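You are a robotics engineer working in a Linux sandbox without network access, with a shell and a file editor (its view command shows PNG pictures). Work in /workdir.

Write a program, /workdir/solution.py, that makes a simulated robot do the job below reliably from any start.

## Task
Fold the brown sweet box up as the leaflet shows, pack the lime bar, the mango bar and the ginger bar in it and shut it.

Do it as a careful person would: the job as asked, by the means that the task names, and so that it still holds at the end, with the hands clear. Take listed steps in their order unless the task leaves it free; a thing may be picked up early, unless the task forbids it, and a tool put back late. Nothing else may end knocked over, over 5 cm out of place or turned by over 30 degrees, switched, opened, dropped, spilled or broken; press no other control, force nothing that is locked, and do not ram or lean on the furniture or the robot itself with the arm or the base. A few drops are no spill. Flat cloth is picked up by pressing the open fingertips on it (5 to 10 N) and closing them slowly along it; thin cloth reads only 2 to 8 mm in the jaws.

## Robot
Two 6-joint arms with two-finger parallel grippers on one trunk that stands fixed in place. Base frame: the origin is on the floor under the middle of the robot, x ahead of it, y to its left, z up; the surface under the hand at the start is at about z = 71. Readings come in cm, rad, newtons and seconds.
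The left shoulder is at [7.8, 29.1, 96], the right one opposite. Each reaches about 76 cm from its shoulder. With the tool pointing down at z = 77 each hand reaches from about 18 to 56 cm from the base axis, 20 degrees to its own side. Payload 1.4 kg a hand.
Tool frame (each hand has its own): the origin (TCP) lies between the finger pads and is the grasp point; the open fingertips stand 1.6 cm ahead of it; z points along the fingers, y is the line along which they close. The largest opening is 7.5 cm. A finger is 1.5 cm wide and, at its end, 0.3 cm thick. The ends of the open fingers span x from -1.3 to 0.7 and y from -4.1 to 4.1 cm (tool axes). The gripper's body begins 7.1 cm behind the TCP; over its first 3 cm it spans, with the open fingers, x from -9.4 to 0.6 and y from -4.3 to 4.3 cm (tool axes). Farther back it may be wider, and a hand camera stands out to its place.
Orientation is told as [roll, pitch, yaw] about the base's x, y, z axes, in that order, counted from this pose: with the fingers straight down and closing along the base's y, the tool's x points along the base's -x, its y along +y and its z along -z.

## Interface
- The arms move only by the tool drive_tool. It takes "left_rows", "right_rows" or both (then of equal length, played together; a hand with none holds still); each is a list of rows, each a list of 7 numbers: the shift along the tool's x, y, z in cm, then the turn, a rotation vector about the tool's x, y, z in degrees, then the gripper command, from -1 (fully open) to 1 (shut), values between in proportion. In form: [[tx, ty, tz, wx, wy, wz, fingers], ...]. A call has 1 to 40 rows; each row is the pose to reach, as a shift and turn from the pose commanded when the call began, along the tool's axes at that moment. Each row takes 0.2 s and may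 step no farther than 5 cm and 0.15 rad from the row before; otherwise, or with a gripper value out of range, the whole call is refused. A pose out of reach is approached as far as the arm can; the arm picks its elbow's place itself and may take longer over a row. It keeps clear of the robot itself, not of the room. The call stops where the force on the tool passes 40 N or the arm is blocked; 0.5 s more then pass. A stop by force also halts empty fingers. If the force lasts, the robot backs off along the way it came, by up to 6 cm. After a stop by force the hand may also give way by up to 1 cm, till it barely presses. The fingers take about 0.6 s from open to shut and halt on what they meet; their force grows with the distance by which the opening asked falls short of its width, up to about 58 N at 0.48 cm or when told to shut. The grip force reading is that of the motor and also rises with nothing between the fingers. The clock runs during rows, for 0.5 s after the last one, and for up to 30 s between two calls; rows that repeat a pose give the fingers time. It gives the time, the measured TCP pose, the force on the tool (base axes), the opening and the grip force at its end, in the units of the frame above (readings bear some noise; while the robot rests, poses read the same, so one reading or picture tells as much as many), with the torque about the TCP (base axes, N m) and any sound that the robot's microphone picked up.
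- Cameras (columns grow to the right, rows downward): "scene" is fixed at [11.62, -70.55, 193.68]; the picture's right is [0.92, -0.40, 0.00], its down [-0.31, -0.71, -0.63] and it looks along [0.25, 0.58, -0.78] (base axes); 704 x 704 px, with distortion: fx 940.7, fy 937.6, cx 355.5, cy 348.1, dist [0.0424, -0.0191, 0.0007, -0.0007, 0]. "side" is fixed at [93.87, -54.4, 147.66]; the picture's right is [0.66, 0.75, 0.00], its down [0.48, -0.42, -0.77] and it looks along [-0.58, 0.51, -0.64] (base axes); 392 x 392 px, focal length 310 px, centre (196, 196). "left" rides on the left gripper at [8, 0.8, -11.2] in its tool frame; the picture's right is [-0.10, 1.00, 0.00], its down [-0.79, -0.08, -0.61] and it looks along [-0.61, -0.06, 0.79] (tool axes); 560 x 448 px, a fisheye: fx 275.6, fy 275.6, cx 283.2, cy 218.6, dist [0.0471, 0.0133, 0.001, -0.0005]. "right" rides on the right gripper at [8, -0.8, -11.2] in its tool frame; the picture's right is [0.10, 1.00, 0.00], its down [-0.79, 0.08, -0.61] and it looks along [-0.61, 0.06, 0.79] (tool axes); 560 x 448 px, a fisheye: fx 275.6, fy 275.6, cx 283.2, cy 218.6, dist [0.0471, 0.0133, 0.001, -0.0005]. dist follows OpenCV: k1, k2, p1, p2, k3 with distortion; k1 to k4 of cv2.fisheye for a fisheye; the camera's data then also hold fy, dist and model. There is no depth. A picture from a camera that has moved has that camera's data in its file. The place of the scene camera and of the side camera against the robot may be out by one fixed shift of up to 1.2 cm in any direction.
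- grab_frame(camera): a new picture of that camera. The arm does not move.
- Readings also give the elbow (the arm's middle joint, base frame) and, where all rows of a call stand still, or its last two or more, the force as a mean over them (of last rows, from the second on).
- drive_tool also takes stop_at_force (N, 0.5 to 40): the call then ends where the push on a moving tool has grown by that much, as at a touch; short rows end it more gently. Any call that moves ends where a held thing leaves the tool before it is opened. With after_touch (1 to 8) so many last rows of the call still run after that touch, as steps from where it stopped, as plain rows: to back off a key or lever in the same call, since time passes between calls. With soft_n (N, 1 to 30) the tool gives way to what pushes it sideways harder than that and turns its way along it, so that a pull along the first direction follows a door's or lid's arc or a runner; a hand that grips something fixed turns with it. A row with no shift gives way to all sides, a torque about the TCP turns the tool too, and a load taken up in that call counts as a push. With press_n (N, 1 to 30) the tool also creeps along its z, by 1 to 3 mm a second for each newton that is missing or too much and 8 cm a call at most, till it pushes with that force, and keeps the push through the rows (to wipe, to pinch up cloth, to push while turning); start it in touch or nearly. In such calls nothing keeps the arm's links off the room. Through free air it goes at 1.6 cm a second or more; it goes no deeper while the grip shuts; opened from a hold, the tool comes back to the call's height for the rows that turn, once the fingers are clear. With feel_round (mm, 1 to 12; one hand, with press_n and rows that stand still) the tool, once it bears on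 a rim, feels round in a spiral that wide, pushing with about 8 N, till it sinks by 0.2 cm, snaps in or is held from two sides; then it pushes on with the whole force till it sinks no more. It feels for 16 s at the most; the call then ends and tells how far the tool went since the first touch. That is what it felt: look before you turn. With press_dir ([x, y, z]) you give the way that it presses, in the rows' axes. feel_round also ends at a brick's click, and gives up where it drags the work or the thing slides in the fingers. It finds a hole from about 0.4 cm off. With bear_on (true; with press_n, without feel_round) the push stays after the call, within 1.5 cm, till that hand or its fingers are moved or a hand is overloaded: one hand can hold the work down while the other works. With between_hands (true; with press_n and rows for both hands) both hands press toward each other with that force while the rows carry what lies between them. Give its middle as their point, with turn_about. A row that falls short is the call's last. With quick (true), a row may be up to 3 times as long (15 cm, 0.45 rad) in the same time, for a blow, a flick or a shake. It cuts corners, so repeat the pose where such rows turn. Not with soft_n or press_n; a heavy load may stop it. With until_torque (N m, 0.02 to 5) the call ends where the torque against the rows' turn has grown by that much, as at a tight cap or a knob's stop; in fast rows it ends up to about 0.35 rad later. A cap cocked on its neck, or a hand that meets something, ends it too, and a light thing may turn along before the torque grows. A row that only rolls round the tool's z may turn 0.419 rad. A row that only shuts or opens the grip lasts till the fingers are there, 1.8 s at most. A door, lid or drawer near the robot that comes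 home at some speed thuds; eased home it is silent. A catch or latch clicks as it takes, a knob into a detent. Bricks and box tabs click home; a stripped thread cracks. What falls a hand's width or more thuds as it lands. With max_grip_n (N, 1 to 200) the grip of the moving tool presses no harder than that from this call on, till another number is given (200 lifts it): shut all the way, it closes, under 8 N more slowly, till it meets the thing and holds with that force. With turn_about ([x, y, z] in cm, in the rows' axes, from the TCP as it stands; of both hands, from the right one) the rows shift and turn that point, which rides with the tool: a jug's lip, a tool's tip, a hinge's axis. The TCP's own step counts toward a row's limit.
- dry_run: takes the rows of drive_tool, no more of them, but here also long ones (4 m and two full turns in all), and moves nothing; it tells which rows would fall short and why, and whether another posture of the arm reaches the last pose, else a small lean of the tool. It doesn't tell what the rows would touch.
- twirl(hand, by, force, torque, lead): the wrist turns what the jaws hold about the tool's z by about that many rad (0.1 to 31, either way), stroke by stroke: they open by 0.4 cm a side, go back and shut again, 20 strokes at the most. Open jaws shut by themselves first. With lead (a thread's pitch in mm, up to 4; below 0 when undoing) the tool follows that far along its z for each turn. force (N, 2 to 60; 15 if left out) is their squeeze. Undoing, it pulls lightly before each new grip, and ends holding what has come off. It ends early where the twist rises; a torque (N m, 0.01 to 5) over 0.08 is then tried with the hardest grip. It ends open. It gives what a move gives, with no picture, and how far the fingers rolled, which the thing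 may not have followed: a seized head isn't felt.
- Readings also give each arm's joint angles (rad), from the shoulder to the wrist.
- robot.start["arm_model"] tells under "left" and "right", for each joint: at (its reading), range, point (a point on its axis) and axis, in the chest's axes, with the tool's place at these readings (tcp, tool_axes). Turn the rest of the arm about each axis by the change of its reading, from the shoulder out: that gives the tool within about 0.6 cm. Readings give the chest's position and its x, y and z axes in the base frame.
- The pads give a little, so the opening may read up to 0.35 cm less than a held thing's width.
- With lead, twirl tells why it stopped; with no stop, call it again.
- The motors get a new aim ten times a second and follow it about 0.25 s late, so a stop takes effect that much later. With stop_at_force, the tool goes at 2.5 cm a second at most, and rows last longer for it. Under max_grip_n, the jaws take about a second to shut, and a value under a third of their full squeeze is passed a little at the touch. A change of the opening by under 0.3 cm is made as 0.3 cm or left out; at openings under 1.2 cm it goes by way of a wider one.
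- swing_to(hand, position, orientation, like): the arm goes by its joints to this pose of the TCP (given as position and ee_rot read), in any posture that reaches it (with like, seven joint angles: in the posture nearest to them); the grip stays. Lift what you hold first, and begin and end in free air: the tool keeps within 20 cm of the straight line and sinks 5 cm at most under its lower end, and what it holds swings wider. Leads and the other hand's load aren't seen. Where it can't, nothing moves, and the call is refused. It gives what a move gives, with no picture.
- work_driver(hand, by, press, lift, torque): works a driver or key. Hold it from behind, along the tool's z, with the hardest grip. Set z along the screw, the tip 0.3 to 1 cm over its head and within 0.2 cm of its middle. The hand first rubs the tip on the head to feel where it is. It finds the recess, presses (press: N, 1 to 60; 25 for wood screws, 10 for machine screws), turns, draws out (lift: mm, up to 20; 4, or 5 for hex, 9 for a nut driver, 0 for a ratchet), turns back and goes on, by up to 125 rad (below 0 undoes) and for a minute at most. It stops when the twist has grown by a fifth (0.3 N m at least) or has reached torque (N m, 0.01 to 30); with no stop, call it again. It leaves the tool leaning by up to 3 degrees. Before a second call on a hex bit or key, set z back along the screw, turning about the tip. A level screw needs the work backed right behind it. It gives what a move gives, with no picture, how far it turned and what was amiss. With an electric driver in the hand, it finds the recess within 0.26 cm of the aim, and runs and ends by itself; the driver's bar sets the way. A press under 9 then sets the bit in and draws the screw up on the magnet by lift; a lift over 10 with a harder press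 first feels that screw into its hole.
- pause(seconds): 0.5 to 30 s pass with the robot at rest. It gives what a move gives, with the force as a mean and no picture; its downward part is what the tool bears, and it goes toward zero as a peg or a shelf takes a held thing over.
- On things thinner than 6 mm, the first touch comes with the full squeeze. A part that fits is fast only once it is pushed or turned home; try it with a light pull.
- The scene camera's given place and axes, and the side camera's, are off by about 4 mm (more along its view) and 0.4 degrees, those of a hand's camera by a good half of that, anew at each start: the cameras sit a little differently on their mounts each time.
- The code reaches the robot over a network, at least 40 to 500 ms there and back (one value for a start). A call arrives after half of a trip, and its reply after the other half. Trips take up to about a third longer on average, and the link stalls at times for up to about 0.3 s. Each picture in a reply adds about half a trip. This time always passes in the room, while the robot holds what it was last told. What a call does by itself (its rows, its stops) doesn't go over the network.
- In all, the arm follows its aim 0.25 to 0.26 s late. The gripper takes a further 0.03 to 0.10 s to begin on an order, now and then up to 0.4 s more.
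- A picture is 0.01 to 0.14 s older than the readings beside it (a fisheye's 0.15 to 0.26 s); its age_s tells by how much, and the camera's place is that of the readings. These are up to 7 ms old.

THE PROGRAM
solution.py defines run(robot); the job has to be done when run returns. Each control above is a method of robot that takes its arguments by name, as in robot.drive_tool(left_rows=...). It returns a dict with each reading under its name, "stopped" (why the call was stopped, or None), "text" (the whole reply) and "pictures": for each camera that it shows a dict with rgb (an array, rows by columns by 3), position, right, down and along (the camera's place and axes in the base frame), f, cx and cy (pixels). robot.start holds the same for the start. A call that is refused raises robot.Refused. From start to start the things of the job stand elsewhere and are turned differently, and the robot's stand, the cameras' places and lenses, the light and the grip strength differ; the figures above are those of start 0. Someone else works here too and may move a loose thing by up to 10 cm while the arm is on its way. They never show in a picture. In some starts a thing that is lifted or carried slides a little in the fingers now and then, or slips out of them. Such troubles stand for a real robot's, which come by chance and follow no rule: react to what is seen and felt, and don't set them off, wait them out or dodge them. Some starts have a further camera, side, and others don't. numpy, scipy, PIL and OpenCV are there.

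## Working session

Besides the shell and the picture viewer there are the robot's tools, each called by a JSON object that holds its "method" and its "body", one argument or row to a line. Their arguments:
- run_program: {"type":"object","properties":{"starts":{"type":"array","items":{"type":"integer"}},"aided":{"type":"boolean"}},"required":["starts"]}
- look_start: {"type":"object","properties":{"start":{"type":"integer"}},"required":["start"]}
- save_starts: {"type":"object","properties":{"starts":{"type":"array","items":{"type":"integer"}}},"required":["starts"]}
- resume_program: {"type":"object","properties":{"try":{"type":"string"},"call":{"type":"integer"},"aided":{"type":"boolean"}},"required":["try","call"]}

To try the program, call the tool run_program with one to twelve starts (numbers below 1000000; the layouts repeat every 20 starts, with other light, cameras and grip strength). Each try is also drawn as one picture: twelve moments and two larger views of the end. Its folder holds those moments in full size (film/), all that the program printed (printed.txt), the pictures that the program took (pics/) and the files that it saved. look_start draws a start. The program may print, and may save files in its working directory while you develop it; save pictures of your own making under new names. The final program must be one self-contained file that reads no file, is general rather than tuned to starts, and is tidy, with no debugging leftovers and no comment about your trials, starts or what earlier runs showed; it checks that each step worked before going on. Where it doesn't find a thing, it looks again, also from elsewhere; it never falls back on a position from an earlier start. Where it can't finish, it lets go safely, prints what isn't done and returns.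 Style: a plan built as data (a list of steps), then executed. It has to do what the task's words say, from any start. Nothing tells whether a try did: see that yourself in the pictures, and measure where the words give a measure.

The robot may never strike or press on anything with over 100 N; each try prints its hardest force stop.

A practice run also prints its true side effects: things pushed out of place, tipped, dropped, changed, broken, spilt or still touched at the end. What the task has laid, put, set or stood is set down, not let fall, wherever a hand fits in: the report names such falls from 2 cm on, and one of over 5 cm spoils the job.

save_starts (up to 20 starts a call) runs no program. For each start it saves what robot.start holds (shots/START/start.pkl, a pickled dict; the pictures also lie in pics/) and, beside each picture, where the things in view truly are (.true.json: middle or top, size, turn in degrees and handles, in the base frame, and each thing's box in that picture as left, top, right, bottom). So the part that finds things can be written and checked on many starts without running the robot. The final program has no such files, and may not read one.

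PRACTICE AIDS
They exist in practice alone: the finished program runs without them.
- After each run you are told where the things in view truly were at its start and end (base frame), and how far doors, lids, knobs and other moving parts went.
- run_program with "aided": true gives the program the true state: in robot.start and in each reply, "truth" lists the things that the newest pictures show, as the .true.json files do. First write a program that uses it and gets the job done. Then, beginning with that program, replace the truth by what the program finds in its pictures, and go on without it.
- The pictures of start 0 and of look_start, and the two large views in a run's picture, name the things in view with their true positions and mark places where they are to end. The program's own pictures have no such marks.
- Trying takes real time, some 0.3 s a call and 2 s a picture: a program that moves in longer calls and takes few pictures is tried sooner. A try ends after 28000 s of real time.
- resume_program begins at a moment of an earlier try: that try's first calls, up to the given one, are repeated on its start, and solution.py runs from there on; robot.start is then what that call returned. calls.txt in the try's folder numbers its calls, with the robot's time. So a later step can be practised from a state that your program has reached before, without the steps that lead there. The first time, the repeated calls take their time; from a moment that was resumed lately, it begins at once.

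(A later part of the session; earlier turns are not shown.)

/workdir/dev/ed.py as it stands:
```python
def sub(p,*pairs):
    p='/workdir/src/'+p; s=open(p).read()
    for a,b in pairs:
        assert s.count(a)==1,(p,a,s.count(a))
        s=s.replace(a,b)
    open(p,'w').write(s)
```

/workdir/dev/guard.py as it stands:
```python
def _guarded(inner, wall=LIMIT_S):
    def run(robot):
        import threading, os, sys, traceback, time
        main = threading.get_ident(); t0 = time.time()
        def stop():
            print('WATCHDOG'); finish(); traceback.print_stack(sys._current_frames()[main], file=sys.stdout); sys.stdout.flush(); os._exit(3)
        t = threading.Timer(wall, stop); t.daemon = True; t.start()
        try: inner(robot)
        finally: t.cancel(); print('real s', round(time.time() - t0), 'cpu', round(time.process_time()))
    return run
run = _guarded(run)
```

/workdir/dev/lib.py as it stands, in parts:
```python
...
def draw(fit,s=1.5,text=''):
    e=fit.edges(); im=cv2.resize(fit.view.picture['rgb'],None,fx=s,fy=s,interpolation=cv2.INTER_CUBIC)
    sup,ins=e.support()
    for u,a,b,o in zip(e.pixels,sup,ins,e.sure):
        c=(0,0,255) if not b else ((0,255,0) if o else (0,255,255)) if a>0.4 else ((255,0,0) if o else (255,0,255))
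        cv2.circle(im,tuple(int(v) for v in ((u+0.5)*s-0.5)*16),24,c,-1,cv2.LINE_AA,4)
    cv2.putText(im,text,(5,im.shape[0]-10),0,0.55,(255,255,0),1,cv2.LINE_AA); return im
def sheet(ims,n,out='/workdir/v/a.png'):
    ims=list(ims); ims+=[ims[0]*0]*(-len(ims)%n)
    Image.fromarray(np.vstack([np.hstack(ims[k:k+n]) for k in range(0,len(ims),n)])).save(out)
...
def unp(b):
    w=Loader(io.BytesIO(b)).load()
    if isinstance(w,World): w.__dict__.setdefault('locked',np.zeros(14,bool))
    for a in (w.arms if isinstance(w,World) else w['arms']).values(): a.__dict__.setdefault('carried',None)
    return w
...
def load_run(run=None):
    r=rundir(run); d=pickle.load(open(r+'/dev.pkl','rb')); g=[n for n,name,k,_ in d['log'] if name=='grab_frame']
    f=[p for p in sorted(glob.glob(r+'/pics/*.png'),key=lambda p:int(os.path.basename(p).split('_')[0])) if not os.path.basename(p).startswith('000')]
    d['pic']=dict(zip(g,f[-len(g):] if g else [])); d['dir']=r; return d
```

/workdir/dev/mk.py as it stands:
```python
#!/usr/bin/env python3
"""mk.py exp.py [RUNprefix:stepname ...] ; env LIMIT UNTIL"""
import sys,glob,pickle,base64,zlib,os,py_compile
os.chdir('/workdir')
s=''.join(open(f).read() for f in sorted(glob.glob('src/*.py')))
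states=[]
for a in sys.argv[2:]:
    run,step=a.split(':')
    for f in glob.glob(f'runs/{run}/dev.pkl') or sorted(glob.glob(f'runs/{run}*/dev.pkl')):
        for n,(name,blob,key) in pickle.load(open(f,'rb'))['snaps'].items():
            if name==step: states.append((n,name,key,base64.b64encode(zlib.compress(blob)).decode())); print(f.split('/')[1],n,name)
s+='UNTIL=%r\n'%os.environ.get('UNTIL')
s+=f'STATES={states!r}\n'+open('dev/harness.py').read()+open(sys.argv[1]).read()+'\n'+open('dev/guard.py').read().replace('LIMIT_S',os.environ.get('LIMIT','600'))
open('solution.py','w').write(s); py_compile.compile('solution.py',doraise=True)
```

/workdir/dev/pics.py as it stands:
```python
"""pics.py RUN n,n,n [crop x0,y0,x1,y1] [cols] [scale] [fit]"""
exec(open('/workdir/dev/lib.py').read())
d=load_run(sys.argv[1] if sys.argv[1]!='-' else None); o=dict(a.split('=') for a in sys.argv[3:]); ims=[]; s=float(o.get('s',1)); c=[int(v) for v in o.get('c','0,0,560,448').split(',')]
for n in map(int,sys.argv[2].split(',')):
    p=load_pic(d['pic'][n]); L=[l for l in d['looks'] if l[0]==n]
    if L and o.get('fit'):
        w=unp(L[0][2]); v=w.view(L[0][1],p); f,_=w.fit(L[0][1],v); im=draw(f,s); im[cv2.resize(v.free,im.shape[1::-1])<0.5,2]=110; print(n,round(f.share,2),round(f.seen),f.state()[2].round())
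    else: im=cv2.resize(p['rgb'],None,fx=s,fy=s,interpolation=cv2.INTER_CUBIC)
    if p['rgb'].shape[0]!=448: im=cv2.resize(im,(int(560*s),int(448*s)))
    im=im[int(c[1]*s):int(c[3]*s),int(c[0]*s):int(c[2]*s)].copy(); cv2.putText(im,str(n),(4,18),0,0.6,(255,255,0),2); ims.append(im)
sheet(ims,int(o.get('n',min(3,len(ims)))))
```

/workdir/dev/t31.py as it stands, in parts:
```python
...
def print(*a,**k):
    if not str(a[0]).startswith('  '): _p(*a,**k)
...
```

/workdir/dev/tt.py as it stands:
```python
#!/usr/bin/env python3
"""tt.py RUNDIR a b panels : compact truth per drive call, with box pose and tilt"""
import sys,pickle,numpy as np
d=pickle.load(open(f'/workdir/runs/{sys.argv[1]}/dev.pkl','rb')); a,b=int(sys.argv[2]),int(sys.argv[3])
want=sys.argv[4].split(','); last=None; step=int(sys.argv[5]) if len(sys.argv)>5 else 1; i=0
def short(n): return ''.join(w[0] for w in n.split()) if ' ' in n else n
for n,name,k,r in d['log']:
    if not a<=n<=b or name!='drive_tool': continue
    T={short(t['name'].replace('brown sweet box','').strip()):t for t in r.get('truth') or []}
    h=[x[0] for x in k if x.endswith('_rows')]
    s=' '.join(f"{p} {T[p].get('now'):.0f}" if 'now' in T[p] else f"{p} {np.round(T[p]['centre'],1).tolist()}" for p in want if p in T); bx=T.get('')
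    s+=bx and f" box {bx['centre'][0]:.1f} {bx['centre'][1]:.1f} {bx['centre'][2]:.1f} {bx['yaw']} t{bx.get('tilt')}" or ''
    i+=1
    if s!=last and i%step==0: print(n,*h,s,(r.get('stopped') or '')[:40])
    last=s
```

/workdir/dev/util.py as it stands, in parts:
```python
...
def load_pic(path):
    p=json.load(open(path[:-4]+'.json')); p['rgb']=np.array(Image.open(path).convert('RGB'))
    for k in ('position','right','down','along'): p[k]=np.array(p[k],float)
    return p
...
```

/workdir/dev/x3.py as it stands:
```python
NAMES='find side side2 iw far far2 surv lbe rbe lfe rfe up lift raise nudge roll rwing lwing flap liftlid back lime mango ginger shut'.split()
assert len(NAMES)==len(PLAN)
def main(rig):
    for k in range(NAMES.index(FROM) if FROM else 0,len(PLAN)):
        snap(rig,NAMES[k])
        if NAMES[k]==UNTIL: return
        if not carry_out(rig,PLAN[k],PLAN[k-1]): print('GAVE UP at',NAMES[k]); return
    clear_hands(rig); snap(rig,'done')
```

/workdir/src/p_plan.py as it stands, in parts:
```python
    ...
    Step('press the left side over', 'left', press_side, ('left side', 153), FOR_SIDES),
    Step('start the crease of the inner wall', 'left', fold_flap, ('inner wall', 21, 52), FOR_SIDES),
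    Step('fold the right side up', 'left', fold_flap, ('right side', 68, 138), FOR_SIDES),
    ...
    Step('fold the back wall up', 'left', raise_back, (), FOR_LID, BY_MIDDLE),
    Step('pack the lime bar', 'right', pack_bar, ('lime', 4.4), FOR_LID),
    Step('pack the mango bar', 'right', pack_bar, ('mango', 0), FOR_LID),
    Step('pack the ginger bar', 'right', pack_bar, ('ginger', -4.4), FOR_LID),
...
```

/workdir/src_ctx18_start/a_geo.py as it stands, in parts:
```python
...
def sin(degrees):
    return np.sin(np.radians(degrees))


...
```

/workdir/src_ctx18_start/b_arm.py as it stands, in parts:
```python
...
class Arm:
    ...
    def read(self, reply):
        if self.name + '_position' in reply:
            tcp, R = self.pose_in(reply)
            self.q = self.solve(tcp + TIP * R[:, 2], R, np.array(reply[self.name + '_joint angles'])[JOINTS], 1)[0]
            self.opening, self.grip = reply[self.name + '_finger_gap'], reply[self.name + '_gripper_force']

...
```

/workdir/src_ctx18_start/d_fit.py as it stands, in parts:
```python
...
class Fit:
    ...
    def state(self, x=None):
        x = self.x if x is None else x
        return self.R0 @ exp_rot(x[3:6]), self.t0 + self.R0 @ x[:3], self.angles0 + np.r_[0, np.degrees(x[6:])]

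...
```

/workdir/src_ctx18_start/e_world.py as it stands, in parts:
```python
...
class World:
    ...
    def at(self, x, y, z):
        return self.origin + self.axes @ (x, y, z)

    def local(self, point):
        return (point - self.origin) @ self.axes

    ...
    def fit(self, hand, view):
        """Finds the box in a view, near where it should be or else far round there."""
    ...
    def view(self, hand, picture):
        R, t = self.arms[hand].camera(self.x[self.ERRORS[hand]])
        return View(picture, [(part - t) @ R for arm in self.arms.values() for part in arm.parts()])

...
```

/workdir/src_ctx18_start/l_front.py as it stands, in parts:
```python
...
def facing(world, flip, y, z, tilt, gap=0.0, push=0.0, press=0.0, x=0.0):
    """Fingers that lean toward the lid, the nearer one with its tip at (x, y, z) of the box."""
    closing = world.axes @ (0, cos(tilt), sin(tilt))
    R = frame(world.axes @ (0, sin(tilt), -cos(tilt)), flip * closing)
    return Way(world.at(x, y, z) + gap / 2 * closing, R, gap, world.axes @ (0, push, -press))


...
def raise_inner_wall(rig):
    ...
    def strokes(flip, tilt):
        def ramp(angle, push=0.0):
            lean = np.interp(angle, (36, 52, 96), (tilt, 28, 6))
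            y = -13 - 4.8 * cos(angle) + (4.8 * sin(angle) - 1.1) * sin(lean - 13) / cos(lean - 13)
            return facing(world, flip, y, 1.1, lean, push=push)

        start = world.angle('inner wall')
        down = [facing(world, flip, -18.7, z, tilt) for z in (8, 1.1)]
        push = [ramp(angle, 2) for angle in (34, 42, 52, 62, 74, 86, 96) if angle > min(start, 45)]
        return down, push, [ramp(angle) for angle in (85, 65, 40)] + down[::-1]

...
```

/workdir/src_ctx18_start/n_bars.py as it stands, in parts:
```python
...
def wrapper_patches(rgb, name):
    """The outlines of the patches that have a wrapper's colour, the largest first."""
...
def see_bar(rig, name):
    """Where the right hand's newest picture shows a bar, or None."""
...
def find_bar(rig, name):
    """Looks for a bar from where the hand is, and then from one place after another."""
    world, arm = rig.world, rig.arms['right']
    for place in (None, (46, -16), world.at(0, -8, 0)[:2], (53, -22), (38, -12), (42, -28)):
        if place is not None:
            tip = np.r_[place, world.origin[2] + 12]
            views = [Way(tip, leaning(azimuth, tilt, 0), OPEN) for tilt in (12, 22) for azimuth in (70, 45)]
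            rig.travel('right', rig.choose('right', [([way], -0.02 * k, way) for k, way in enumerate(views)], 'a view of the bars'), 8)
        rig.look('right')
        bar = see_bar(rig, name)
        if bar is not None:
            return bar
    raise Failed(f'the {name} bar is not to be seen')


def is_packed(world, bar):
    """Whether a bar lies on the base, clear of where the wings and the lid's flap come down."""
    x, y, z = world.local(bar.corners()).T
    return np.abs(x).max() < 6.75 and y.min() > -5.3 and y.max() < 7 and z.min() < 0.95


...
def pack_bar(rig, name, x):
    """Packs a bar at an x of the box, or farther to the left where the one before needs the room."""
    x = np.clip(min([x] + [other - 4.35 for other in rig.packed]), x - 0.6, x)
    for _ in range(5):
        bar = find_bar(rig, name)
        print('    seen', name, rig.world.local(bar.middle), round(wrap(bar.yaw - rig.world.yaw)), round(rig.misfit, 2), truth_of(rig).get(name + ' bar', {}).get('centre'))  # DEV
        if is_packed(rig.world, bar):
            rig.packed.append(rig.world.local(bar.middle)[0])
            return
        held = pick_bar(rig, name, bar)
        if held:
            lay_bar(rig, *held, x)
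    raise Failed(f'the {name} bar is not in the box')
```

```bash
cd /workdir/dev && python3 - <<'E'
from ed import sub
sub('p_plan.py',("('inner wall', 21, 52)","('inner wall', 15, 42)"))
sub('l_front.py',("(4.8 * sin(angle) - 1.1) * sin(lean - 13)","(4.8 * sin(angle) - 0.8) * sin(lean - 13)"),("return facing(world, flip, y, 1.1, lean, push=push)","return facing(world, flip, y, 0.8, lean, push=push)"),("for z in (8, 1.1)]","for z in (8, 0.8)]"),("for angle in (34, 42, 52, 62, 74, 86, 96)","for angle in (26, 34, 42, 52, 62, 74, 86, 96)"))
E
cd ..; cat src/e_world.py; sed -n '/== lime/,/== shut/p' runs/074_start13/out.txt | cut -c1-190
```

```text
# ---------------------------------------------------------------- what is known of the box and the arms

class World:
    """A Kalman filter over the box's place (x, y, z, yaw), its creases and the errors of both arms."""

    CREASES = slice(4, 18)
    ERRORS = {'left': slice(18, 37), 'right': slice(37, 56)}

    def __init__(self, arms):
        self.arms = arms
        self.x = np.r_[46, 14, 72.5, 0, np.zeros(14), arms['left'].errors, arms['right'].errors]
        self.P = np.diag(np.r_[10, 10, 1, 0.5, [0.004] * 14, Arm.SPREAD, Arm.SPREAD] ** 2)
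        self.placed, self.locked = False, np.zeros(14, bool)

    @property
    def origin(self):
        return self.x[:3]

    @property
    def yaw(self):
        return np.degrees(self.x[3])

    @property
    def axes(self):
        return turn(EZ, self.yaw)

    def at(self, x, y, z):
        return self.origin + self.axes @ (x, y, z)

    def local(self, point):
        return (point - self.origin) @ self.axes

    def angle(self, panel):
        return np.degrees(self.x[3 + BLANK.index[panel]])

    def doubt(self, panel):
        k = 3 + BLANK.index[panel]
        return np.degrees(np.sqrt(self.P[k, k]))

    def beyond(self, panel, angle):
        """Whether a crease is known to stand at an angle at least."""
        return self.angle(panel) >= angle and self.doubt(panel) < 6

    def panels(self, changed=()):
        angles = np.r_[0, np.degrees(self.x[self.CREASES])]
        for panel, angle in dict(changed).items():
            angles[BLANK.index[panel]] = angle
        return BLANK.fold(self.axes, self.origin, angles)

    def spot(self, panel, out, along=0.0, changed=()):
        """A point in a panel, counted from the middle of its crease, with the way out there and the inner normal."""
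        i = BLANK.index[panel]
        R, t = (part[i] for part in self.panels(changed))
        return R @ (BLANK.pivot[i] + out * BLANK.out[i] + along * BLANK.axis[i]) + t, R @ BLANK.out[i], R[:, 2]

    def rims(self, without=()):
        """Points on the edges of the panels that stand up from the table."""
        R, t = self.panels()
        points = np.einsum('nij,nj->ni', R[BLANK.owner], BLANK.points) + t[BLANK.owner]
        return points[(points[:, 2] > self.origin[2] + 1) & ~np.isin(BLANK.owner, [BLANK.index[name] for name in without])]

    def top(self):
        """The height of the box's highest corner."""
        return max((outline @ R.T + t)[:, 2].max() for outline, R, t in zip(BLANK.outline, *self.panels()))

    def reset(self, k, value, spread):
        self.x[k] = value
        self.P[k, :] = self.P[:, k] = 0
        self.P[k, k] = spread ** 2

    def expect(self, panel, angle, spread):
        self.reset(3 + BLANK.index[panel], np.radians(angle), np.radians(spread))

    def assume(self, case, spread):
        for panel, angle in case.items():
            self.expect(panel, angle, spread)

    def lock(self, panel, angle):
        self.expect(panel, angle, 0.7)
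        self.locked[BLANK.index[panel] - 1] = True

    def stir(self, shift=0.3, yaw=1.5, creases=1.0):
        """Allows for what a touch may have done to the box."""
        folded = (np.abs(self.x[self.CREASES]) > 0.1) & ~self.locked
        spread = np.r_[shift, shift, 0.01, np.radians(yaw), np.radians(np.where(folded, creases, 0.1))]
        self.P[:18, :18] += np.diag(spread ** 2)

    def seen_from(self, hand, x):
        """The box's axes, origin and creases in the axes of a hand's camera."""
        R, t = self.arms[hand].camera(x[self.ERRORS[hand]])
        return R.T @ exp_rot(EZ * x[3]), R.T @ (x[:3] - t), np.r_[0, np.degrees(x[self.CREASES])]

    @staticmethod
    def between(a, b):
        return np.r_[(b[1] - a[1]) @ a[0], log_rot(a[0].T @ b[0]), np.radians(b[2] - a[2])[1:]]

    def linear(self, hand, x):
        """What a camera should see, how that depends on the state, and what no state explains."""
        seen, H = self.seen_from(hand, x), np.zeros((20, len(x)))
        H[6:, self.CREASES] = np.eye(14)
        for k in np.r_[0:4, self.ERRORS[hand]]:
            H[:, k] = self.between(seen, self.seen_from(hand, x + 1e-5 * (np.arange(len(x)) == k))) / 1e-5
        tips = (np.array([0, 0, 14.0]) - seen[1]) @ seen[0]
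        lever = np.eye(20)
        lever[:3, 3:6] = cross(tips, np.eye(3)).T
        noise = lever @ np.diag(np.r_[[0.06] * 3, [0.003] * 3, [0.008] * 14] ** 2) @ lever.T
        return seen, H, noise

    def fit(self, hand, view):
        """Finds the box in a view, near where it should be or else far round there."""
        seen, H, noise = self.linear(hand, self.x)
        best = Fit(view, *seen, H @ self.P @ H.T + 4 * noise).solve() if self.placed else None
        if best is not None and best.share > 0.72:
            return best, False
        P = self.P.copy()
        P[:4, :] = P[:, :4] = 0
        P[:4, :4] = np.diag(np.array([0.8, 0.8, 1.0 if not self.placed else 0.15, 0.05]) ** 2)
        spread = H @ P @ H.T + 9 * noise
        guess = Fit(view, *seen, spread)
        fits = [Fit(view, *guess.state(np.r_[x, np.zeros(14)]), spread).solve() for x in guess.places()]
        found = max(fits, key=lambda fit: fit.merit)
        if best is None:
            return found, True
        apart = np.linalg.norm(self.between(best.state(), found.state())[:6] * (1, 1, 1, 10, 10, 10))
        return (found, True) if found.merit > best.merit + (4 if apart > 1 else 12) else (best, False)

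    def view(self, hand, picture):
        R, t = self.arms[hand].camera(self.x[self.ERRORS[hand]])
        return View(picture, [(part - t) @ R for arm in self.arms.values() for part in arm.parts()])

    def update(self, hand, view):
        """Learns from a view. Tells whether the box was seen in it."""
        fit, moved = self.fit(hand, view)
        if fit.share < (0.62 if moved else 0.5) or fit.seen < 25 or moved and fit.merit < 30:
            return False
        if moved:
            for k, spread in ((0, 10), (1, 10), (3, 0.5)):
                self.reset(k, self.x[k], spread)
        x, prior = self.x.copy(), np.linalg.inv(self.P)
        for _ in range(4 if moved else 2):
            seen, H, noise = self.linear(hand, x)
            information = np.linalg.solve(np.eye(20) + fit.information @ noise, fit.information)
            P = np.linalg.inv(prior + H.T @ information @ H)
            x = x + P @ (H.T @ information @ self.between(seen, fit.state()) + prior @ (self.x - x))
        self.x, self.P, self.placed = x, (P + P.T) / 2, True
        for name, arm in self.arms.items():
            arm.errors = x[self.ERRORS[name]].copy()
        return True
== lime @963 t=2146.8
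   #964  left hand out of reach, approached as far as the arm can=row 7 (row 7: joint 4 at its end (1 is at the shoulder); short by 0.9 cm and 0.035 rad)
  #969 r 0.70/198 box 43.2 10.7 -14 err(0.5 -0.2 -0.4 0 t0)
    seen lime [  9.12 -22.82   1.07] 106 0.12 [45.4, -12.8, 74.7]
  #972 r NOT SEEN WIDE 0.47/66 box 43.2 10.7 -14 err(0.5 -0.2 -0.4 0 t0)
  #975 r NOT SEEN WIDE 0.55/61 box 43.2 10.7 -14 err(0.5 -0.2 -0.4 0 t0)
    bar lime [ 45.8  -12.59  73.77] 93 [9.6 3.6 1.7] 0.07 [45.4, -12.8, 74.7]
    grip r tip [  8.18 -21.94   1.  ] z [-0.12  0.39 -0.91] dq [-0.   0.1 -0.2  0.2 -0.3 -0.1] gap 3.59
7.3
  #981 r 0.60/143 box 43.1 10.8 -14 err(0.4 -0.1 -0.5 0 t0)
      force [ 0.02 -0.73  1.84] miss [ 0.04 -0.08  0.22]    #984 true {}
    laid r tip [4.18 0.42 0.57] z [-0.01  0.48 -0.88] dq [ 0.   0.3 -0.5  1.6  0.4  0.2] gap 3.59
  #990 r 0.62/170 box 43.3 10.7 -14 err(0.6 -0.2 -0.5 0 t0) lbe 92/95 bw 41/44
    seen lime [ 4.05 -0.1   1.18] 90 0.11 [46.6, 10.0, 74.1]
== mango @991 t=2207.3
  #993 r 0.63/172 box 43.3 10.7 -13 err(0.6 -0.2 -0.5 1 t0) lbe 91/95 bw 40/44
  #996 r NOT SEEN WIDE 0.58/42 box 43.3 10.7 -13 err(0.6 -0.2 -0.5 1 t0)
    seen mango [ 16.09 -20.15   0.91] 106 0.16 [53.4, -12.5, 74.7]
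  #999 r 0.51/68 box 43.3 10.7 -14 err(0.6 -0.2 -0.4 0 t0)
    bar mango [ 54.09 -12.49  73.65] 93 [9.6 3.6 1.7] 0.07 [53.4, -12.5, 74.7]
    grip r tip [ 15.77 -19.88   0.87] z [-0.12  0.39 -0.91] dq [ 0.1 -0.   0.1  0.  -0.3  0.4] gap 3.59
6.3
  #1005 r 0.65/140 box 43.2 10.7 -13 err(0.5 -0.2 -0.4 1 t0) lbe 91/95
      force [ 0.01 -0.51  2.01] miss [0.03 0.03 0.2 ]    #1010 true {'lbe': 95.4}
    laid r tip [-0.6   0.4   0.53] z [-0.01  0.38 -0.92] dq [ 0.1  0.5 -0.6  1.7  0.3  0.1] gap 3.59
  #1015 r 0.67/157 box 43.2 10.7 -14 err(0.5 -0.2 -0.4 0 t0) lbe 91/95
    seen mango [-0.57 -0.2   1.14] 91 0.07 [42.1, 11.0, 74.1]
== ginger @1016 t=2258.7
  #1018 r 0.67/156 box 43.2 10.7 -14 err(0.5 -0.2 -0.4 0 t0) lbe 91/95
  #1021 r NOT SEEN WIDE 0.51/40 box 43.2 10.7 -14 err(0.5 -0.2 -0.4 0 t0)
    seen ginger [ 23.98 -17.78   1.09] 106 0.13 [61.4, -12.2, 74.7]
  #1024 r NOT SEEN 0.33/73 box 43.2 10.7 -14 err(0.5 -0.2 -0.4 0 t0)
    bar ginger [ 62.3  -12.19  73.62] 93 [9.6 3.6 1.7] 0.08 [61.4, -12.2, 74.7]
    grip r tip [ 24.02 -17.53   1.37] z [ 0.08  0.55 -0.83] dq [ 0.  -0.3  0.3 -0.3 -0.3  0.1] gap 3.82
8.1
  #1030 r 0.75/137 box 43.1 10.7 -14 err(0.4 -0.2 -0.4 0 t0) lbe 90/95
      force [ 0.09 -0.68  1.94] miss [-0.   -0.16  0.  ]    #1034 true {'lbe': 95.4}
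    laid r tip [-4.79  0.78  1.52] z [ 0.01  0.4  -0.92] dq [-0.1 -0.8 -0.2  1.1  0.4  0.1] gap 3.79
  #1039 r 0.71/164 box 43.0 10.6 -14 err(0.4 -0.3 -0.4 0 t0) lbe 91/95
    seen ginger [-4.86  0.82  1.02] 92 0.08 [38.0, 12.6, 74.1]
  #1042 r 0.69/139 box 42.9 10.6 -14 err(0.3 -0.3 -0.4 0 t0) lbe 91/95
    bar ginger [38.47 12.63 73.68] 78 [9.6 3.6 1.7] 0.08 [38.0, 12.6, 74.1]
    grip r tip [-4.37  1.99  2.42] z [ 0.33  0.45 -0.83] dq [ 0.2 -0.6 -0.4 -1.7  0.9 -0.1] gap 0.07
0.1
  #1048 r 0.70/124 box 42.9 10.5 -14 err(0.4 -0.4 -0.4 0 t0) lbe 91/95 rbe 83/87
    seen ginger [-6.09  1.37  1.11] 92 0.07 [36.9, 13.5, 74.1]
  #1051 r 0.76/135 box 42.9 10.5 -14 err(0.4 -0.4 -0.4 0 t0) lbe 91/95 rbe 83/87
    bar ginger [37.38 13.34 73.76] 78 [9.6 3.6 1.7] 0.07 [36.9, 13.5, 74.1]
    grip r tip [-6.24  1.45  0.7 ] z [-0.02  0.41 -0.91] dq [ 0.1  0.2  0.1 -0.2 -0.2  0.4] gap 3.89
7.3
  #1058 r WIDE 0.70/151 box 42.2 10.8 -17 err(0.5 -0.3 -0.4 0 t0) lbe 91/95 rbe 83/87
    seen ginger [-5.5   0.68  1.07] 94 0.08 [36.6, 13.2, 74.1]
  #1061 r 0.66/134 box 42.1 10.8 -17 err(0.4 -0.3 -0.3 0 t0) lbe 91/95 rbe 83/87
    bar ginger [37.06 13.06 73.83] 77 [9.6 3.6 1.7] 0.07 [36.6, 13.2, 74.1]
    grip r tip [-5.04  1.67  2.34] z [ 0.15  0.45 -0.88] dq [ 0.  -0.8 -0.4 -1.1  0.4 -0.2] gap 0.0
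0.0
  #1067 r 0.52/130 box 42.1 10.8 -17 err(0.6 -0.4 -0.3 1 t0) lbe 91/95 rbe 83/87
    seen ginger [-6.4   1.42  1.12] 90 0.07 [35.9, 14.1, 74.1]
  #1070 r 0.63/117 box 42.0 10.8 -17 err(0.5 -0.4 -0.3 1 t0) lbe 91/95 rbe 83/87
    bar ginger [36.46 13.99 73.74] 73 [9.6 3.6 1.7] 0.07 [35.9, 14.1, 74.1]
    grip r tip [-6.32  1.42  0.64] z [-0.    0.41 -0.91] dq [ 0.   0.4 -0.2 -0.1 -0.1  0.2] gap 3.89
5.9
pack the ginger bar: the ginger bar is not in the box
  #1079 l 0.77/188 box 41.0 11.4 -20 err(0.4 -0.1 -0.3 1 t0) lbe 94/95 bw 36/37
  #1082 l 0.68/103 box 41.0 11.5 -20 err(0.4 -0.0 -0.3 1 t0)
  #1090 l 0.71/130 box 41.5 11.4 -14 err(0.5 0.0 -0.3 0 t0)
  #1093 r NOT SEEN 0.31/23 box 41.5 11.4 -14 err(0.5 0.0 -0.3 0 t0)
  #1096 r NOT SEEN WIDE 0.51/36 box 41.5 11.4 -14 err(0.5 0.0 -0.3 0 t0)
  #1099 r NOT SEEN 0.49/132 box 41.5 11.4 -14 err(0.5 0.0 -0.3 0 t0)
  #1102 r NOT SEEN 0.36/37 box 41.5 11.4 -14 err(0.5 0.0 -0.3 0 t0)
  #1105 r NOT SEEN 0.46/98 box 41.5 11.4 -14 err(0.5 0.0 -0.3 0 t0)
  #1108 r NOT SEEN WIDE 0.58/21 box 41.5 11.4 -14 err(0.5 0.0 -0.3 0 t0)
pack the ginger bar: the ginger bar is not to be seen
  #1112 l 0.77/192 box 41.5 11.3 -13 err(0.5 -0.1 -0.3 1 t0)
  #1115 r NOT SEEN 0.27/22 box 41.5 11.3 -13 err(0.5 -0.1 -0.3 1 t0)
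  #1118 r NOT SEEN WIDE 0.43/35 box 41.5 11.3 -13 err(0.5 -0.1 -0.3 1 t0)
  #1121 r NOT SEEN 0.49/135 box 41.5 11.3 -13 err(0.5 -0.1 -0.3 1 t0)
  #1124 r NOT SEEN 0.36/37 box 41.5 11.3 -13 err(0.5 -0.1 -0.3 1 t0)
  #1127 r NOT SEEN 0.47/99 box 41.5 11.3 -13 err(0.5 -0.1 -0.3 1 t0)
  #1130 r NOT SEEN WIDE 0.66/27 box 41.5 11.3 -13 err(0.5 -0.1 -0.3 1 t0)
pack the ginger bar: the ginger bar is not to be seen
GAVE UP at ginger
```

```bash
cd /workdir && python3 dev/pics.py 074_start13 1039,1099,1121,1079 n=2 && python3 dev/tt.py 074_start13 1025 1078 gb,mb | cut -c1-200; grep -h "fall\|fell" runs/07[234]*/printed.txt | cut -c1-300 | head
```

```text
1025 r gb [61.4, -12.2, 74.7] mb [42.1, 11.0, 74.1] box 42.7 10.9 73.1 -14.0 t0 
1026 r gb [61.6, -12.2, 74.8] mb [42.1, 11.0, 74.1] box 42.7 10.9 73.1 -14.0 t0 
1027 r gb [61.4, -12.3, 80.2] mb [42.1, 11.0, 74.1] box 42.7 10.9 73.1 -14.0 t0 
1028 r gb [38.1, 12.8, 79.3] mb [42.1, 11.0, 74.1] box 42.7 10.9 73.1 -14.0 t0 
1031 r gb [38.0, 12.9, 79.3] mb [42.1, 11.0, 74.1] box 42.7 10.9 73.1 -14.0 t0 
1032 r gb [37.9, 12.8, 75.8] mb [42.1, 11.0, 74.1] box 42.7 10.9 73.1 -14.0 t0 
1033 r gb [37.9, 12.6, 75.8] mb [42.1, 11.0, 74.1] box 42.7 10.9 73.1 -14.0 t0 
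1034 r gb [38.1, 12.8, 76.0] mb [42.1, 11.0, 74.1] box 42.7 10.9 73.1 -14.0 t0 
1035 r gb [38.1, 12.6, 74.5] mb [42.1, 11.0, 74.1] box 42.7 10.9 73.1 -14.0 t0 
1036 r gb [38.0, 12.6, 74.1] mb [42.1, 11.0, 74.1] box 42.6 10.9 73.1 -14.0 t0 
1043 r gb [37.9, 12.6, 74.1] mb [42.1, 11.0, 74.1] box 42.6 10.9 73.1 -14.0 t0 
1044 r gb [38.1, 12.6, 74.1] mb [42.1, 11.0, 74.1] box 42.6 10.9 73.1 -14.0 t0 
1045 r gb [36.9, 13.5, 74.1] mb [42.1, 11.0, 74.1] box 42.5 10.9 73.1 -14.0 t0 
1046 r gb [36.9, 13.5, 74.1] mb [42.0, 11.0, 74.1] box 42.5 10.9 73.1 -14.0 t0 
1053 r gb [36.8, 13.5, 74.1] mb [42.1, 11.0, 74.1] box 42.5 10.9 73.1 -14.0 t0 
1054 r gb [36.6, 13.2, 79.1] mb [41.4, 10.9, 76.7] box 41.5 10.9 75.7 -13.0 t18 
1055 r gb [36.6, 13.2, 74.1] mb [41.4, 11.0, 74.1] box 41.7 11.1 73.1 -17.0 t0 
1062 r gb [36.6, 13.2, 74.1] mb [41.3, 11.0, 74.1] box 41.6 11.1 73.1 -17.0 t0 
1063 r gb [37.6, 13.0, 74.1] mb [41.3, 11.0, 74.1] box 41.6 11.1 73.1 -17.0 t0 
1064 r gb [35.9, 14.1, 74.1] mb [41.2, 11.0, 74.1] box 41.5 11.2 73.1 -18.0 t0 
1072 r gb [35.9, 14.1, 74.1] mb [41.4, 11.0, 74.1] box 41.5 11.2 73.1 -18.0 t0 
1073 r gb [35.7, 13.8, 79.1] mb [40.6, 10.9, 76.7] box 40.4 11.2 75.7 -17.0 t18 
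1074 r gb [35.7, 13.8, 74.1] mb [40.6, 11.0, 74.1] box 40.6 11.5 73.1 -21.0 t0 
```

View /workdir/v/a.png

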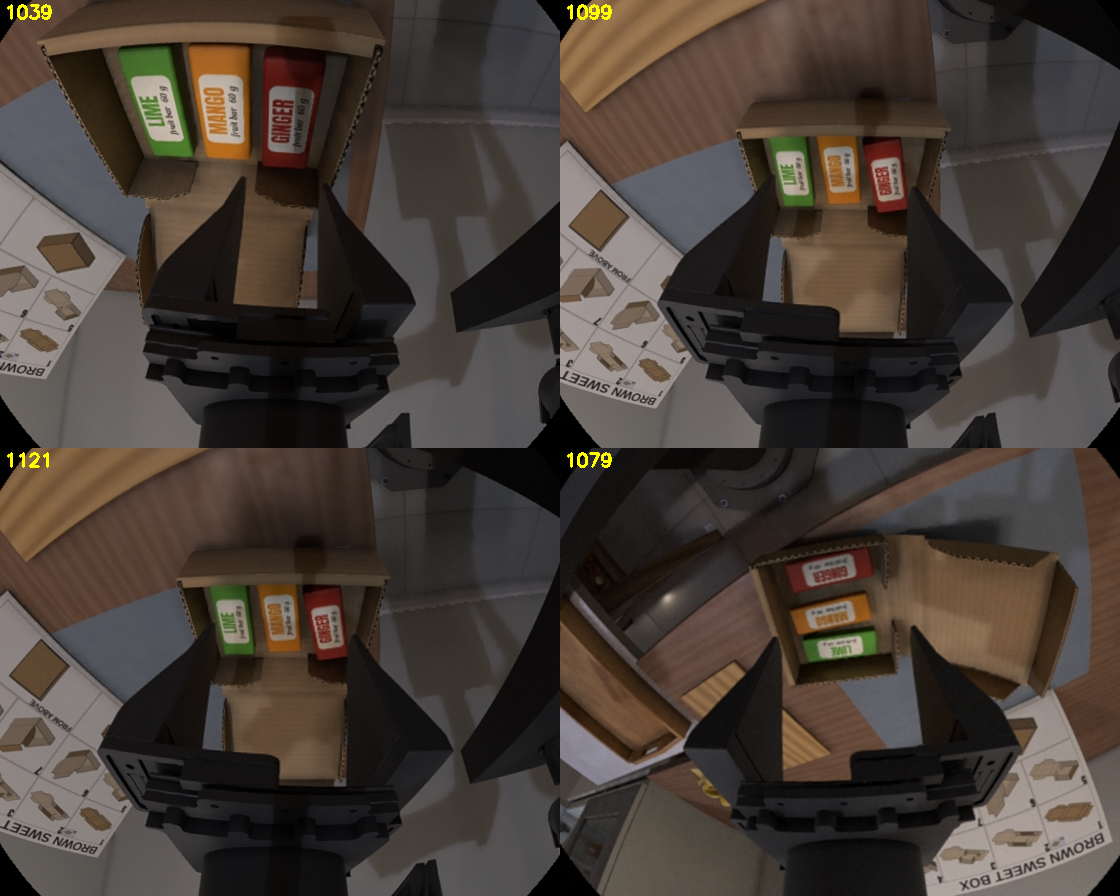

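```bash
cd /workdir && cat dev/lib.py | head -70; sed -n 1,110p src/d_fit.py
```

```text
import sys,glob,json,pickle,time,os
sys.path.insert(0,'/workdir/dev')
from util import *
for f in sorted(glob.glob('/workdir/src/*.py')): exec(compile(open(f).read(),f,'exec'))
np.set_printoptions(precision=2,suppress=True,linewidth=170)
def draw(fit,s=1.5,text=''):
    e=fit.edges(); im=cv2.resize(fit.view.picture['rgb'],None,fx=s,fy=s,interpolation=cv2.INTER_CUBIC)
    sup,ins=e.support()
    for u,a,b,o in zip(e.pixels,sup,ins,e.sure):
        c=(0,0,255) if not b else ((0,255,0) if o else (0,255,255)) if a>0.4 else ((255,0,0) if o else (255,0,255))
        cv2.circle(im,tuple(int(v) for v in ((u+0.5)*s-0.5)*16),24,c,-1,cv2.LINE_AA,4)
    cv2.putText(im,text,(5,im.shape[0]-10),0,0.55,(255,255,0),1,cv2.LINE_AA); return im
def sheet(ims,n,out='/workdir/v/a.png'):
    ims=list(ims); ims+=[ims[0]*0]*(-len(ims)%n)
    Image.fromarray(np.vstack([np.hstack(ims[k:k+n]) for k in range(0,len(ims),n)])).save(out)
def camR(p):
    u,_,v=np.linalg.svd(np.column_stack([p['right'],p['down'],p['along']])); return u@v
def loose_prior(Rb,tb,sp=1.2,sr=0.06):
    # camera error about a point 14 cm ahead of it
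    c=Rb.T@(np.array([0,0,14.])-tb); M=np.eye(6); M[:3,3:]=np.array([cross(c,e) for e in np.eye(3)]).T
    S=np.eye(20)*np.radians(0.3)**2; S[:6,:6]=M@np.diag([sp**2]*3+[sr**2]*3)@M.T; return S
import io,types
class Loader(pickle.Unpickler):
    def find_class(s,m,n): return globals()[n] if m=='boxdev' else super().find_class(m,n)
def unp(b):
    w=Loader(io.BytesIO(b)).load()
    if isinstance(w,World): w.__dict__.setdefault('locked',np.zeros(14,bool))
    for a in (w.arms if isinstance(w,World) else w['arms']).values(): a.__dict__.setdefault('carried',None)
    return w
def rundir(run=None): return f'/workdir/runs/{run}' if run and os.path.isdir(f'/workdir/runs/{run}') else sorted(glob.glob(f'/workdir/runs/{run or ""}*'))[-1]
def load_run(run=None):
    r=rundir(run); d=pickle.load(open(r+'/dev.pkl','rb')); g=[n for n,name,k,_ in d['log'] if name=='grab_frame']
    f=[p for p in sorted(glob.glob(r+'/pics/*.png'),key=lambda p:int(os.path.basename(p).split('_')[0])) if not os.path.basename(p).startswith('000')]
    d['pic']=dict(zip(g,f[-len(g):] if g else [])); d['dir']=r; return d


# ---------------------------------------------------------------- fitting the box to a picture

class View:
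    """A picture of a hand camera. Points are given in the camera's axes."""

    def __init__(self, picture, covers=()):
        self.picture = picture
        self.rgb = cv2.GaussianBlur(picture['rgb'].astype(np.float32), (0, 0), 0.7)
        red, green, blue = cv2.split(cv2.GaussianBlur(self.rgb, (0, 0), 0.8) + 3)
        warm, yellow = np.log(red / green), np.log(green / blue)
        card = (warm > 0.02) & (warm < 0.42) & (yellow > 0.17) & (yellow > 0.95 * warm)
        level = np.percentile(red[card], 70) if card.sum() > 2000 else 150
        blocked = (red < 0.42 * level) & (yellow + warm < 0.4) | (red < 0.2 * level)
        self.card = (card & (red > 0.2 * level)).astype(np.float32)
        self.open = np.ones_like(red)
        for points in covers:
            ahead = points[unit(points)[:, 2] > 0.15]
            if len(ahead) > 2:
                cv2.fillConvexPoly(self.open, cv2.convexHull(self.project(ahead).astype(np.int32)), 0)
        self.free = self.open * ~blocked
        self.tan, self.hue = ((self.rgb[..., 1] - k * self.rgb[..., 2]).clip(0) + 0.07 * level for k in (0.55, 0.88))
        self.chroma = ((green + 3) ** 2 / (red + 3) / (blue + 3)) ** 1.2

    def project(self, points):
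        p, k = self.picture, self.picture['dist']
        radius = np.hypot(points[..., 0], points[..., 1]) + 1e-9
        angle = np.arctan2(radius, points[..., 2]).clip(0, 1.45)
        a2 = angle * angle
        scale = angle * (1 + a2 * (k[0] + a2 * (k[1] + a2 * (k[2] + a2 * k[3])))) / radius
        return points[..., :2] * scale[..., None] * (p['f'], p.get('fy', p['f'])) + (p['cx'], p['cy'])

    def rays(self, pixels):
        p, k = self.picture, self.picture['dist']
        flat = (pixels - (p['cx'], p['cy'])) / (p['f'], p.get('fy', p['f']))
        angles = np.linspace(0, 1.45, 100)
        angle = np.interp(np.linalg.norm(flat, axis=1), angles * np.polyval([*k[3::-1], 1], angles ** 2), angles)
        return np.column_stack([unit(flat) * np.sin(angle)[:, None], np.cos(angle)])

    @staticmethod
    def read(image, pixels):
        flat = pixels.reshape(len(pixels), -1, 2).astype(np.float32)
        return cv2.remap(image, flat, None, cv2.INTER_LINEAR).reshape(pixels.shape[:-1])


class Edges:
    """The edges of the box that a view should show.

    Faces that look up are bright and upright ones mostly dark, which tells the sense of most steps across them.
    """

    def __init__(self, view, R0, t0, angles, panels=None):
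        B = BLANK
        R, t = B.fold(R0, t0, angles)
        side = -np.sign(np.einsum('ki,ki->k', R[:, :, 2], t))
        faces = R[:, :, 2] * side[:, None]
        light = (faces @ R0[:, 2]).clip(0, 1)
        pick = np.arange(len(B.owner)) if panels is None else np.flatnonzero(panels[B.owner])
        owner, crease, parent = B.owner[pick], B.crease[pick], B.parent[B.owner[pick]]
        middle = np.einsum('nij,nj->ni', R[owner], B.points[pick]) + t[owner]
        out, face = np.einsum('nij,nj->ni', R[owner], B.normals[pick]), faces[owner]
        along = cross(out, face)
        aside = unit(cross(middle, along))
        aside *= np.sign((aside * (out - 0.05 * face)).sum(1))[:, None]
        face_seen, cut_seen = (aside * out).sum(1), -(aside * face).sum(1) * ~crease
        fold = crease & (side[parent] == side[owner])
        corner = (face + faces[parent]) / (1 + (face * faces[parent]).sum(1)).clip(0.5)[:, None]
        near = middle + HALF_CARD * np.where(fold[:, None], corner, np.where(crease[:, None], aside, face))
        far = np.where(crease[:, None], near, middle - HALF_CARD * face)
        ahead, met = (part.reshape(3, -1) for part in B.depth(
            R, t, np.vstack([near - 0.1 * aside, near + 0.4 * aside, far + 0.15 * aside]), np.tile(owner, 3)))
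        own, rim, behind = light[owner], 0.75 * (out @ R0[:, 2]).clip(0, 1), np.where(np.isinf(ahead), 0.2, light[met])
        cut, alone = cut_seen > 0.25, np.isinf(ahead[1]) & (np.isinf(ahead[2]) | ~crease)
        first = (ahead[0] < 0.3) & (face_seen > 0.08) & ((ahead[1] < 0.3) | fold & (met[1] == parent))
        first &= cut | alone | (np.abs(own - behind[1]) > 0.45) & np.isfinite(ahead[1]) & (fold | (ahead[0] < 0))
        second = (cut_seen > 0.4) & (ahead[2] < -0.3) & (np.isfinite(ahead[2]) | (own < 0.45))
        points = np.vstack([near, far])
        pixels = view.project(points)
        shown = np.r_[first, second] & (np.abs(pixels - (280, 224)) < (274, 218)).all(1) & (unit(points)[:, 2] > 0.5)
        keep, step = np.flatnonzero(shown) % len(pick), np.r_[own - np.where(cut, rim, behind[1]), rim - behind[2]][shown]
        self.outline = np.r_[alone & ((own >= 0.45) | (cut_seen <= 0.4)), np.isinf(ahead[2])][shown]
        self.sure = self.outline | np.r_[~cut, np.zeros(len(pick), bool)][shown]
        self.signed, self.edge = np.abs(step) > 0.25, np.r_[B.edge[pick], 200 + B.edge[pick]][shown]
        self.points, self.pixels, self.owner = points[shown], pixels[shown], owner[keep]
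        self.aside = aside[keep] * np.where(self.outline | (step > -0.25), 1, -1)[:, None]
        self.signed &= ~self.outline | (step > 0)
        self.along = (view.project(self.points + 0.02 * along[keep]) - self.pixels) / 0.02
        self.normal = unit(self.along[:, ::-1] * (1, -1))
        scale = ((view.project(self.points + 0.02 * self.aside) - self.pixels) * self.normal).sum(1) / 0.02
        self.normal *= np.sign(scale)[:, None]
        self.scale = np.abs(scale)
        self.weight = np.minimum(1, np.linalg.norm(self.along, axis=1) / 8)
        self.view, self.R, self.t = view, R, t

    def jacobian(self):
        """Pixels across each edge for a shift and a turn of the box, in its axes, and for each crease."""
        B, R, t = BLANK, self.R, self.t
        force = self.aside * self.scale[:, None]
        axes = np.einsum('kij,kj->ki', R, B.axis)[1:]
        pivots = (np.einsum('kij,kj->ki', R, B.pivot) + t)[1:]
        moment = cross(self.points, force)
        creases = (moment @ axes.T - force @ cross(axes, pivots).T) * B.below[1:, self.owner].T
        return np.hstack([force @ R[0], cross(self.points - t[0], force) @ R[0], creases])

    def search(self, image, reach, count=4):
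        """The strongest steps across each edge: their offsets and strengths, and whether the edge is in sight."""
        view, offsets = self.view, np.arange(-2 * reach - 6, 2 * reach + 11) / 2
        line = self.pixels[:, None] + offsets[:, None] * self.normal[:, None]
        tan = sum(view.read(image, line + k * self.along[:, None]) for k in (-0.2, -0.1, 0, 0.1, 0.2))
```

```bash
cd /workdir && cat > dev/t41.py <<'E'
"""t41.py RUN n name : see_bar on a look"""
exec(open('/workdir/dev/lib.py').read())
import types
d=load_run(sys.argv[1]); ims=[]
for n in map(int,sys.argv[2].split(',')):
    p=load_pic(d['pic'][n]); L=[l for l in d['looks'] if l[0]==n][0]; w=unp(L[2]); v=w.view('right',p)
    rig=types.SimpleNamespace(world=w,arms=w.arms,view=v)
    b=see_bar(rig,sys.argv[3]); print(n,rig.misfit,b and (w.local(b.middle),b.yaw,b.size),[ (t['name'],t['centre'],t['yaw']) for t in L[3] if sys.argv[3] in t['name']])
    f,m=w.fit('right',v); im=draw(f,1.5); print(f.share,f.seen,f.merit,m,f.state()[2].round())
    for c in wrapper_patches(p['rgb'],sys.argv[3]): cv2.polylines(im,[((c+0.5)*1.5).astype(np.int32)],True,(255,255,255),1)
    ims.append(im[100:480,150:750])
sheet(ims,2)
E
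python3 dev/t41.py 074_start13 1099,1121,1039,1067 ginger
```

```text
1099 1.1039640821154775 None [('ginger bar', [36.8, 13.3, 74.1], -91.0)]
0.4885347769248932 131.60334681606182 14.094146837553854 False [  0.  93.  89.  94.  90.  88.  86.  91.  79. 101.  35.  -0.  63.  96.  92.]
1121 1.0994129114198024 None [('ginger bar', [36.8, 13.3, 74.1], -91.0)]
0.4903665941820645 134.65178994171646 14.619856628462003 False [  0.  92.  89.  93.  90.  88.  86.  91.  79. 101.  33.  -1.  63.  96.  95.]
1039 0.07876434132140443 (array([-4.98,  0.75,  1.03]), np.float64(77.85849217009458), array([9.6, 3.6, 1.7])) [('ginger bar', [38.0, 12.6, 74.1], -103.0)]
0.7069224728858216 163.614636092068 53.75162107412042 False [  0.  92.  89.  92.  91.  88.  83.  91.  79. 101.  42.  -1.  61.  97.  89.]
1067 0.08333304962535529 (array([-6.49,  1.4 ,  1.15]), np.float64(73.65969904387913), array([9.6, 3.6, 1.7])) [('ginger bar', [35.9, 14.1, 74.1], -107.0)]
0.5161837236600001 130.3955524913119 17.730759455443618 False [  0.  90.  88.  91.  91.  88.  83.  91.  79. 101.  39.  -1.  61.  97.  91.]
```

View /workdir/v/a.png

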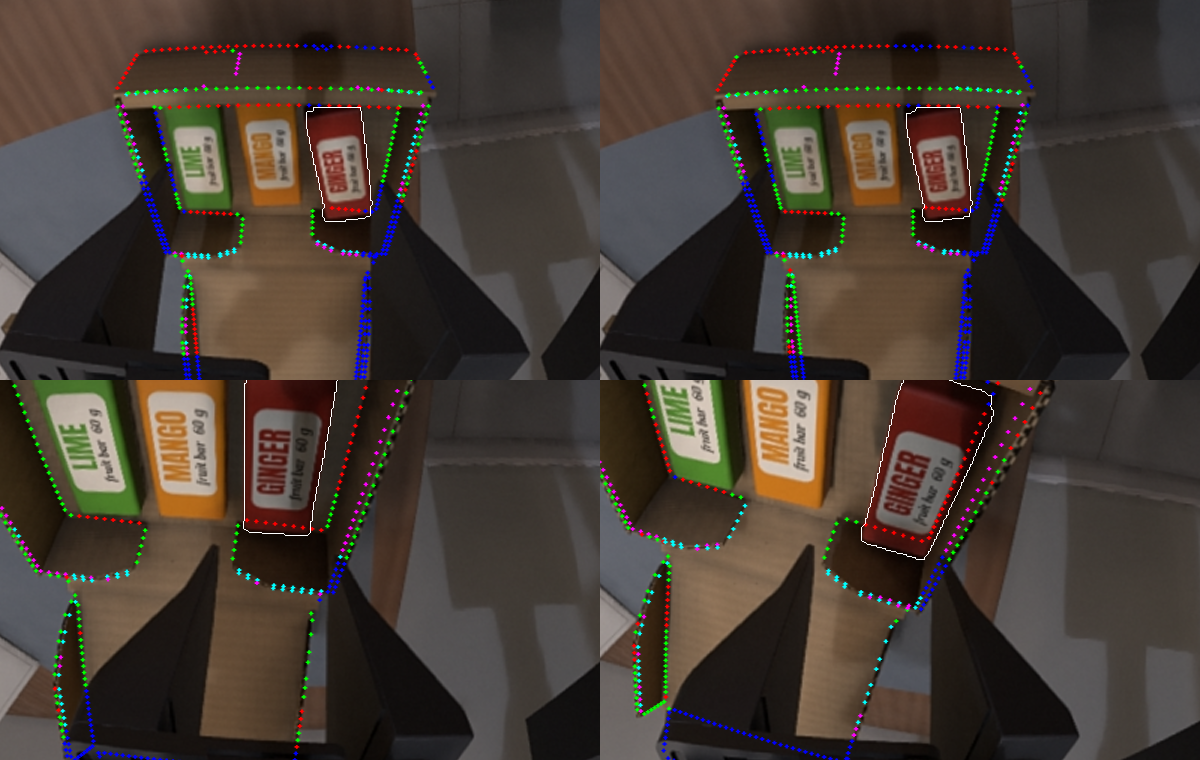

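```bash
cd /workdir/dev && python3 - <<'E'
from ed import sub
sub('n_bars.py',("world.at(0, -8, 0)[:2], (53, -22)","world.at(0, 1, 0)[:2], (53, -22)"),
("clear of where the wings and the lid's flap come down","clear of where the lid's flap comes down"),
("np.abs(x).max() < 6.75 and y.min() > -5.3 and y.max() < 7 and z.min() < 0.95","np.abs(x).max() < 8.2 and y.min() > -5.8 and y.max() < 7.4 and z.min() < 0.95"),
("x - 0.6, x)","x - 0.3, x)"))
sub('p_plan.py',("('lime', 4.4)","('lime', 4.6)"),("('mango', 0)","('mango', 0.1)"))
E
cd ..
timeout 500 python3 dev/t31.py 2>&1 | tail -30 | cut -c1-170
```

```text
fold the left side up True 130s box [45.2 17.5] -6
press the left side over True 53s box [40.5 17.5] -10
start the crease of the inner wall True 38s box [40.5 17.5] -10
fold the right side up True 115s box [40.5 17.5] -10
press the right side over True 37s box [40.5 17.5] -10
look with the right hand True 10s box [40.5 17.5] -10
fold the left back ear in True 50s box [40.5 17.5] -10
fold the right back ear in True 37s box [40.5 17.5] -10
fold the left front ear in True 67s box [40.5 17.5] -10
fold the right front ear in True 37s box [40.5 17.5] -10
crease the inner wall True 50s box [40.5 17.5] -10
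crease the front wall True 24s box [40.5 17.5] -10
fold the front wall up True 22s box [40.5 17.5] -10
stand the right side upright True 55s box [42.3 10.5] -10
roll the front wall into its slots True 98s box [42.3 10.5] -10
fold the right wing in True 132s box [40.  10.5] -10
fold the left wing in True 129s box [42.  11.5] -13
fold the flap of the lid in True 108s box [42.  11.5] -13
crease the back wall True 43s box [42.  11.5] -13
fold the back wall up True 27s box [42.  11.5] -13
20
pack the lime bar True 36s box [42.  11.5] -13
20
pack the mango bar True 24s box [42.  11.5] -13
20
pack the ginger bar True 25s box [42.  11.5] -13
shut the box True 86s box [42.  11.5] -13
520 1440.3999999999967
```

```bash
cd /workdir && cp -r src src_ctx18_b081 && LIMIT=6000 dev/mk.py dev/x3.py
```

```text
(no output)
```

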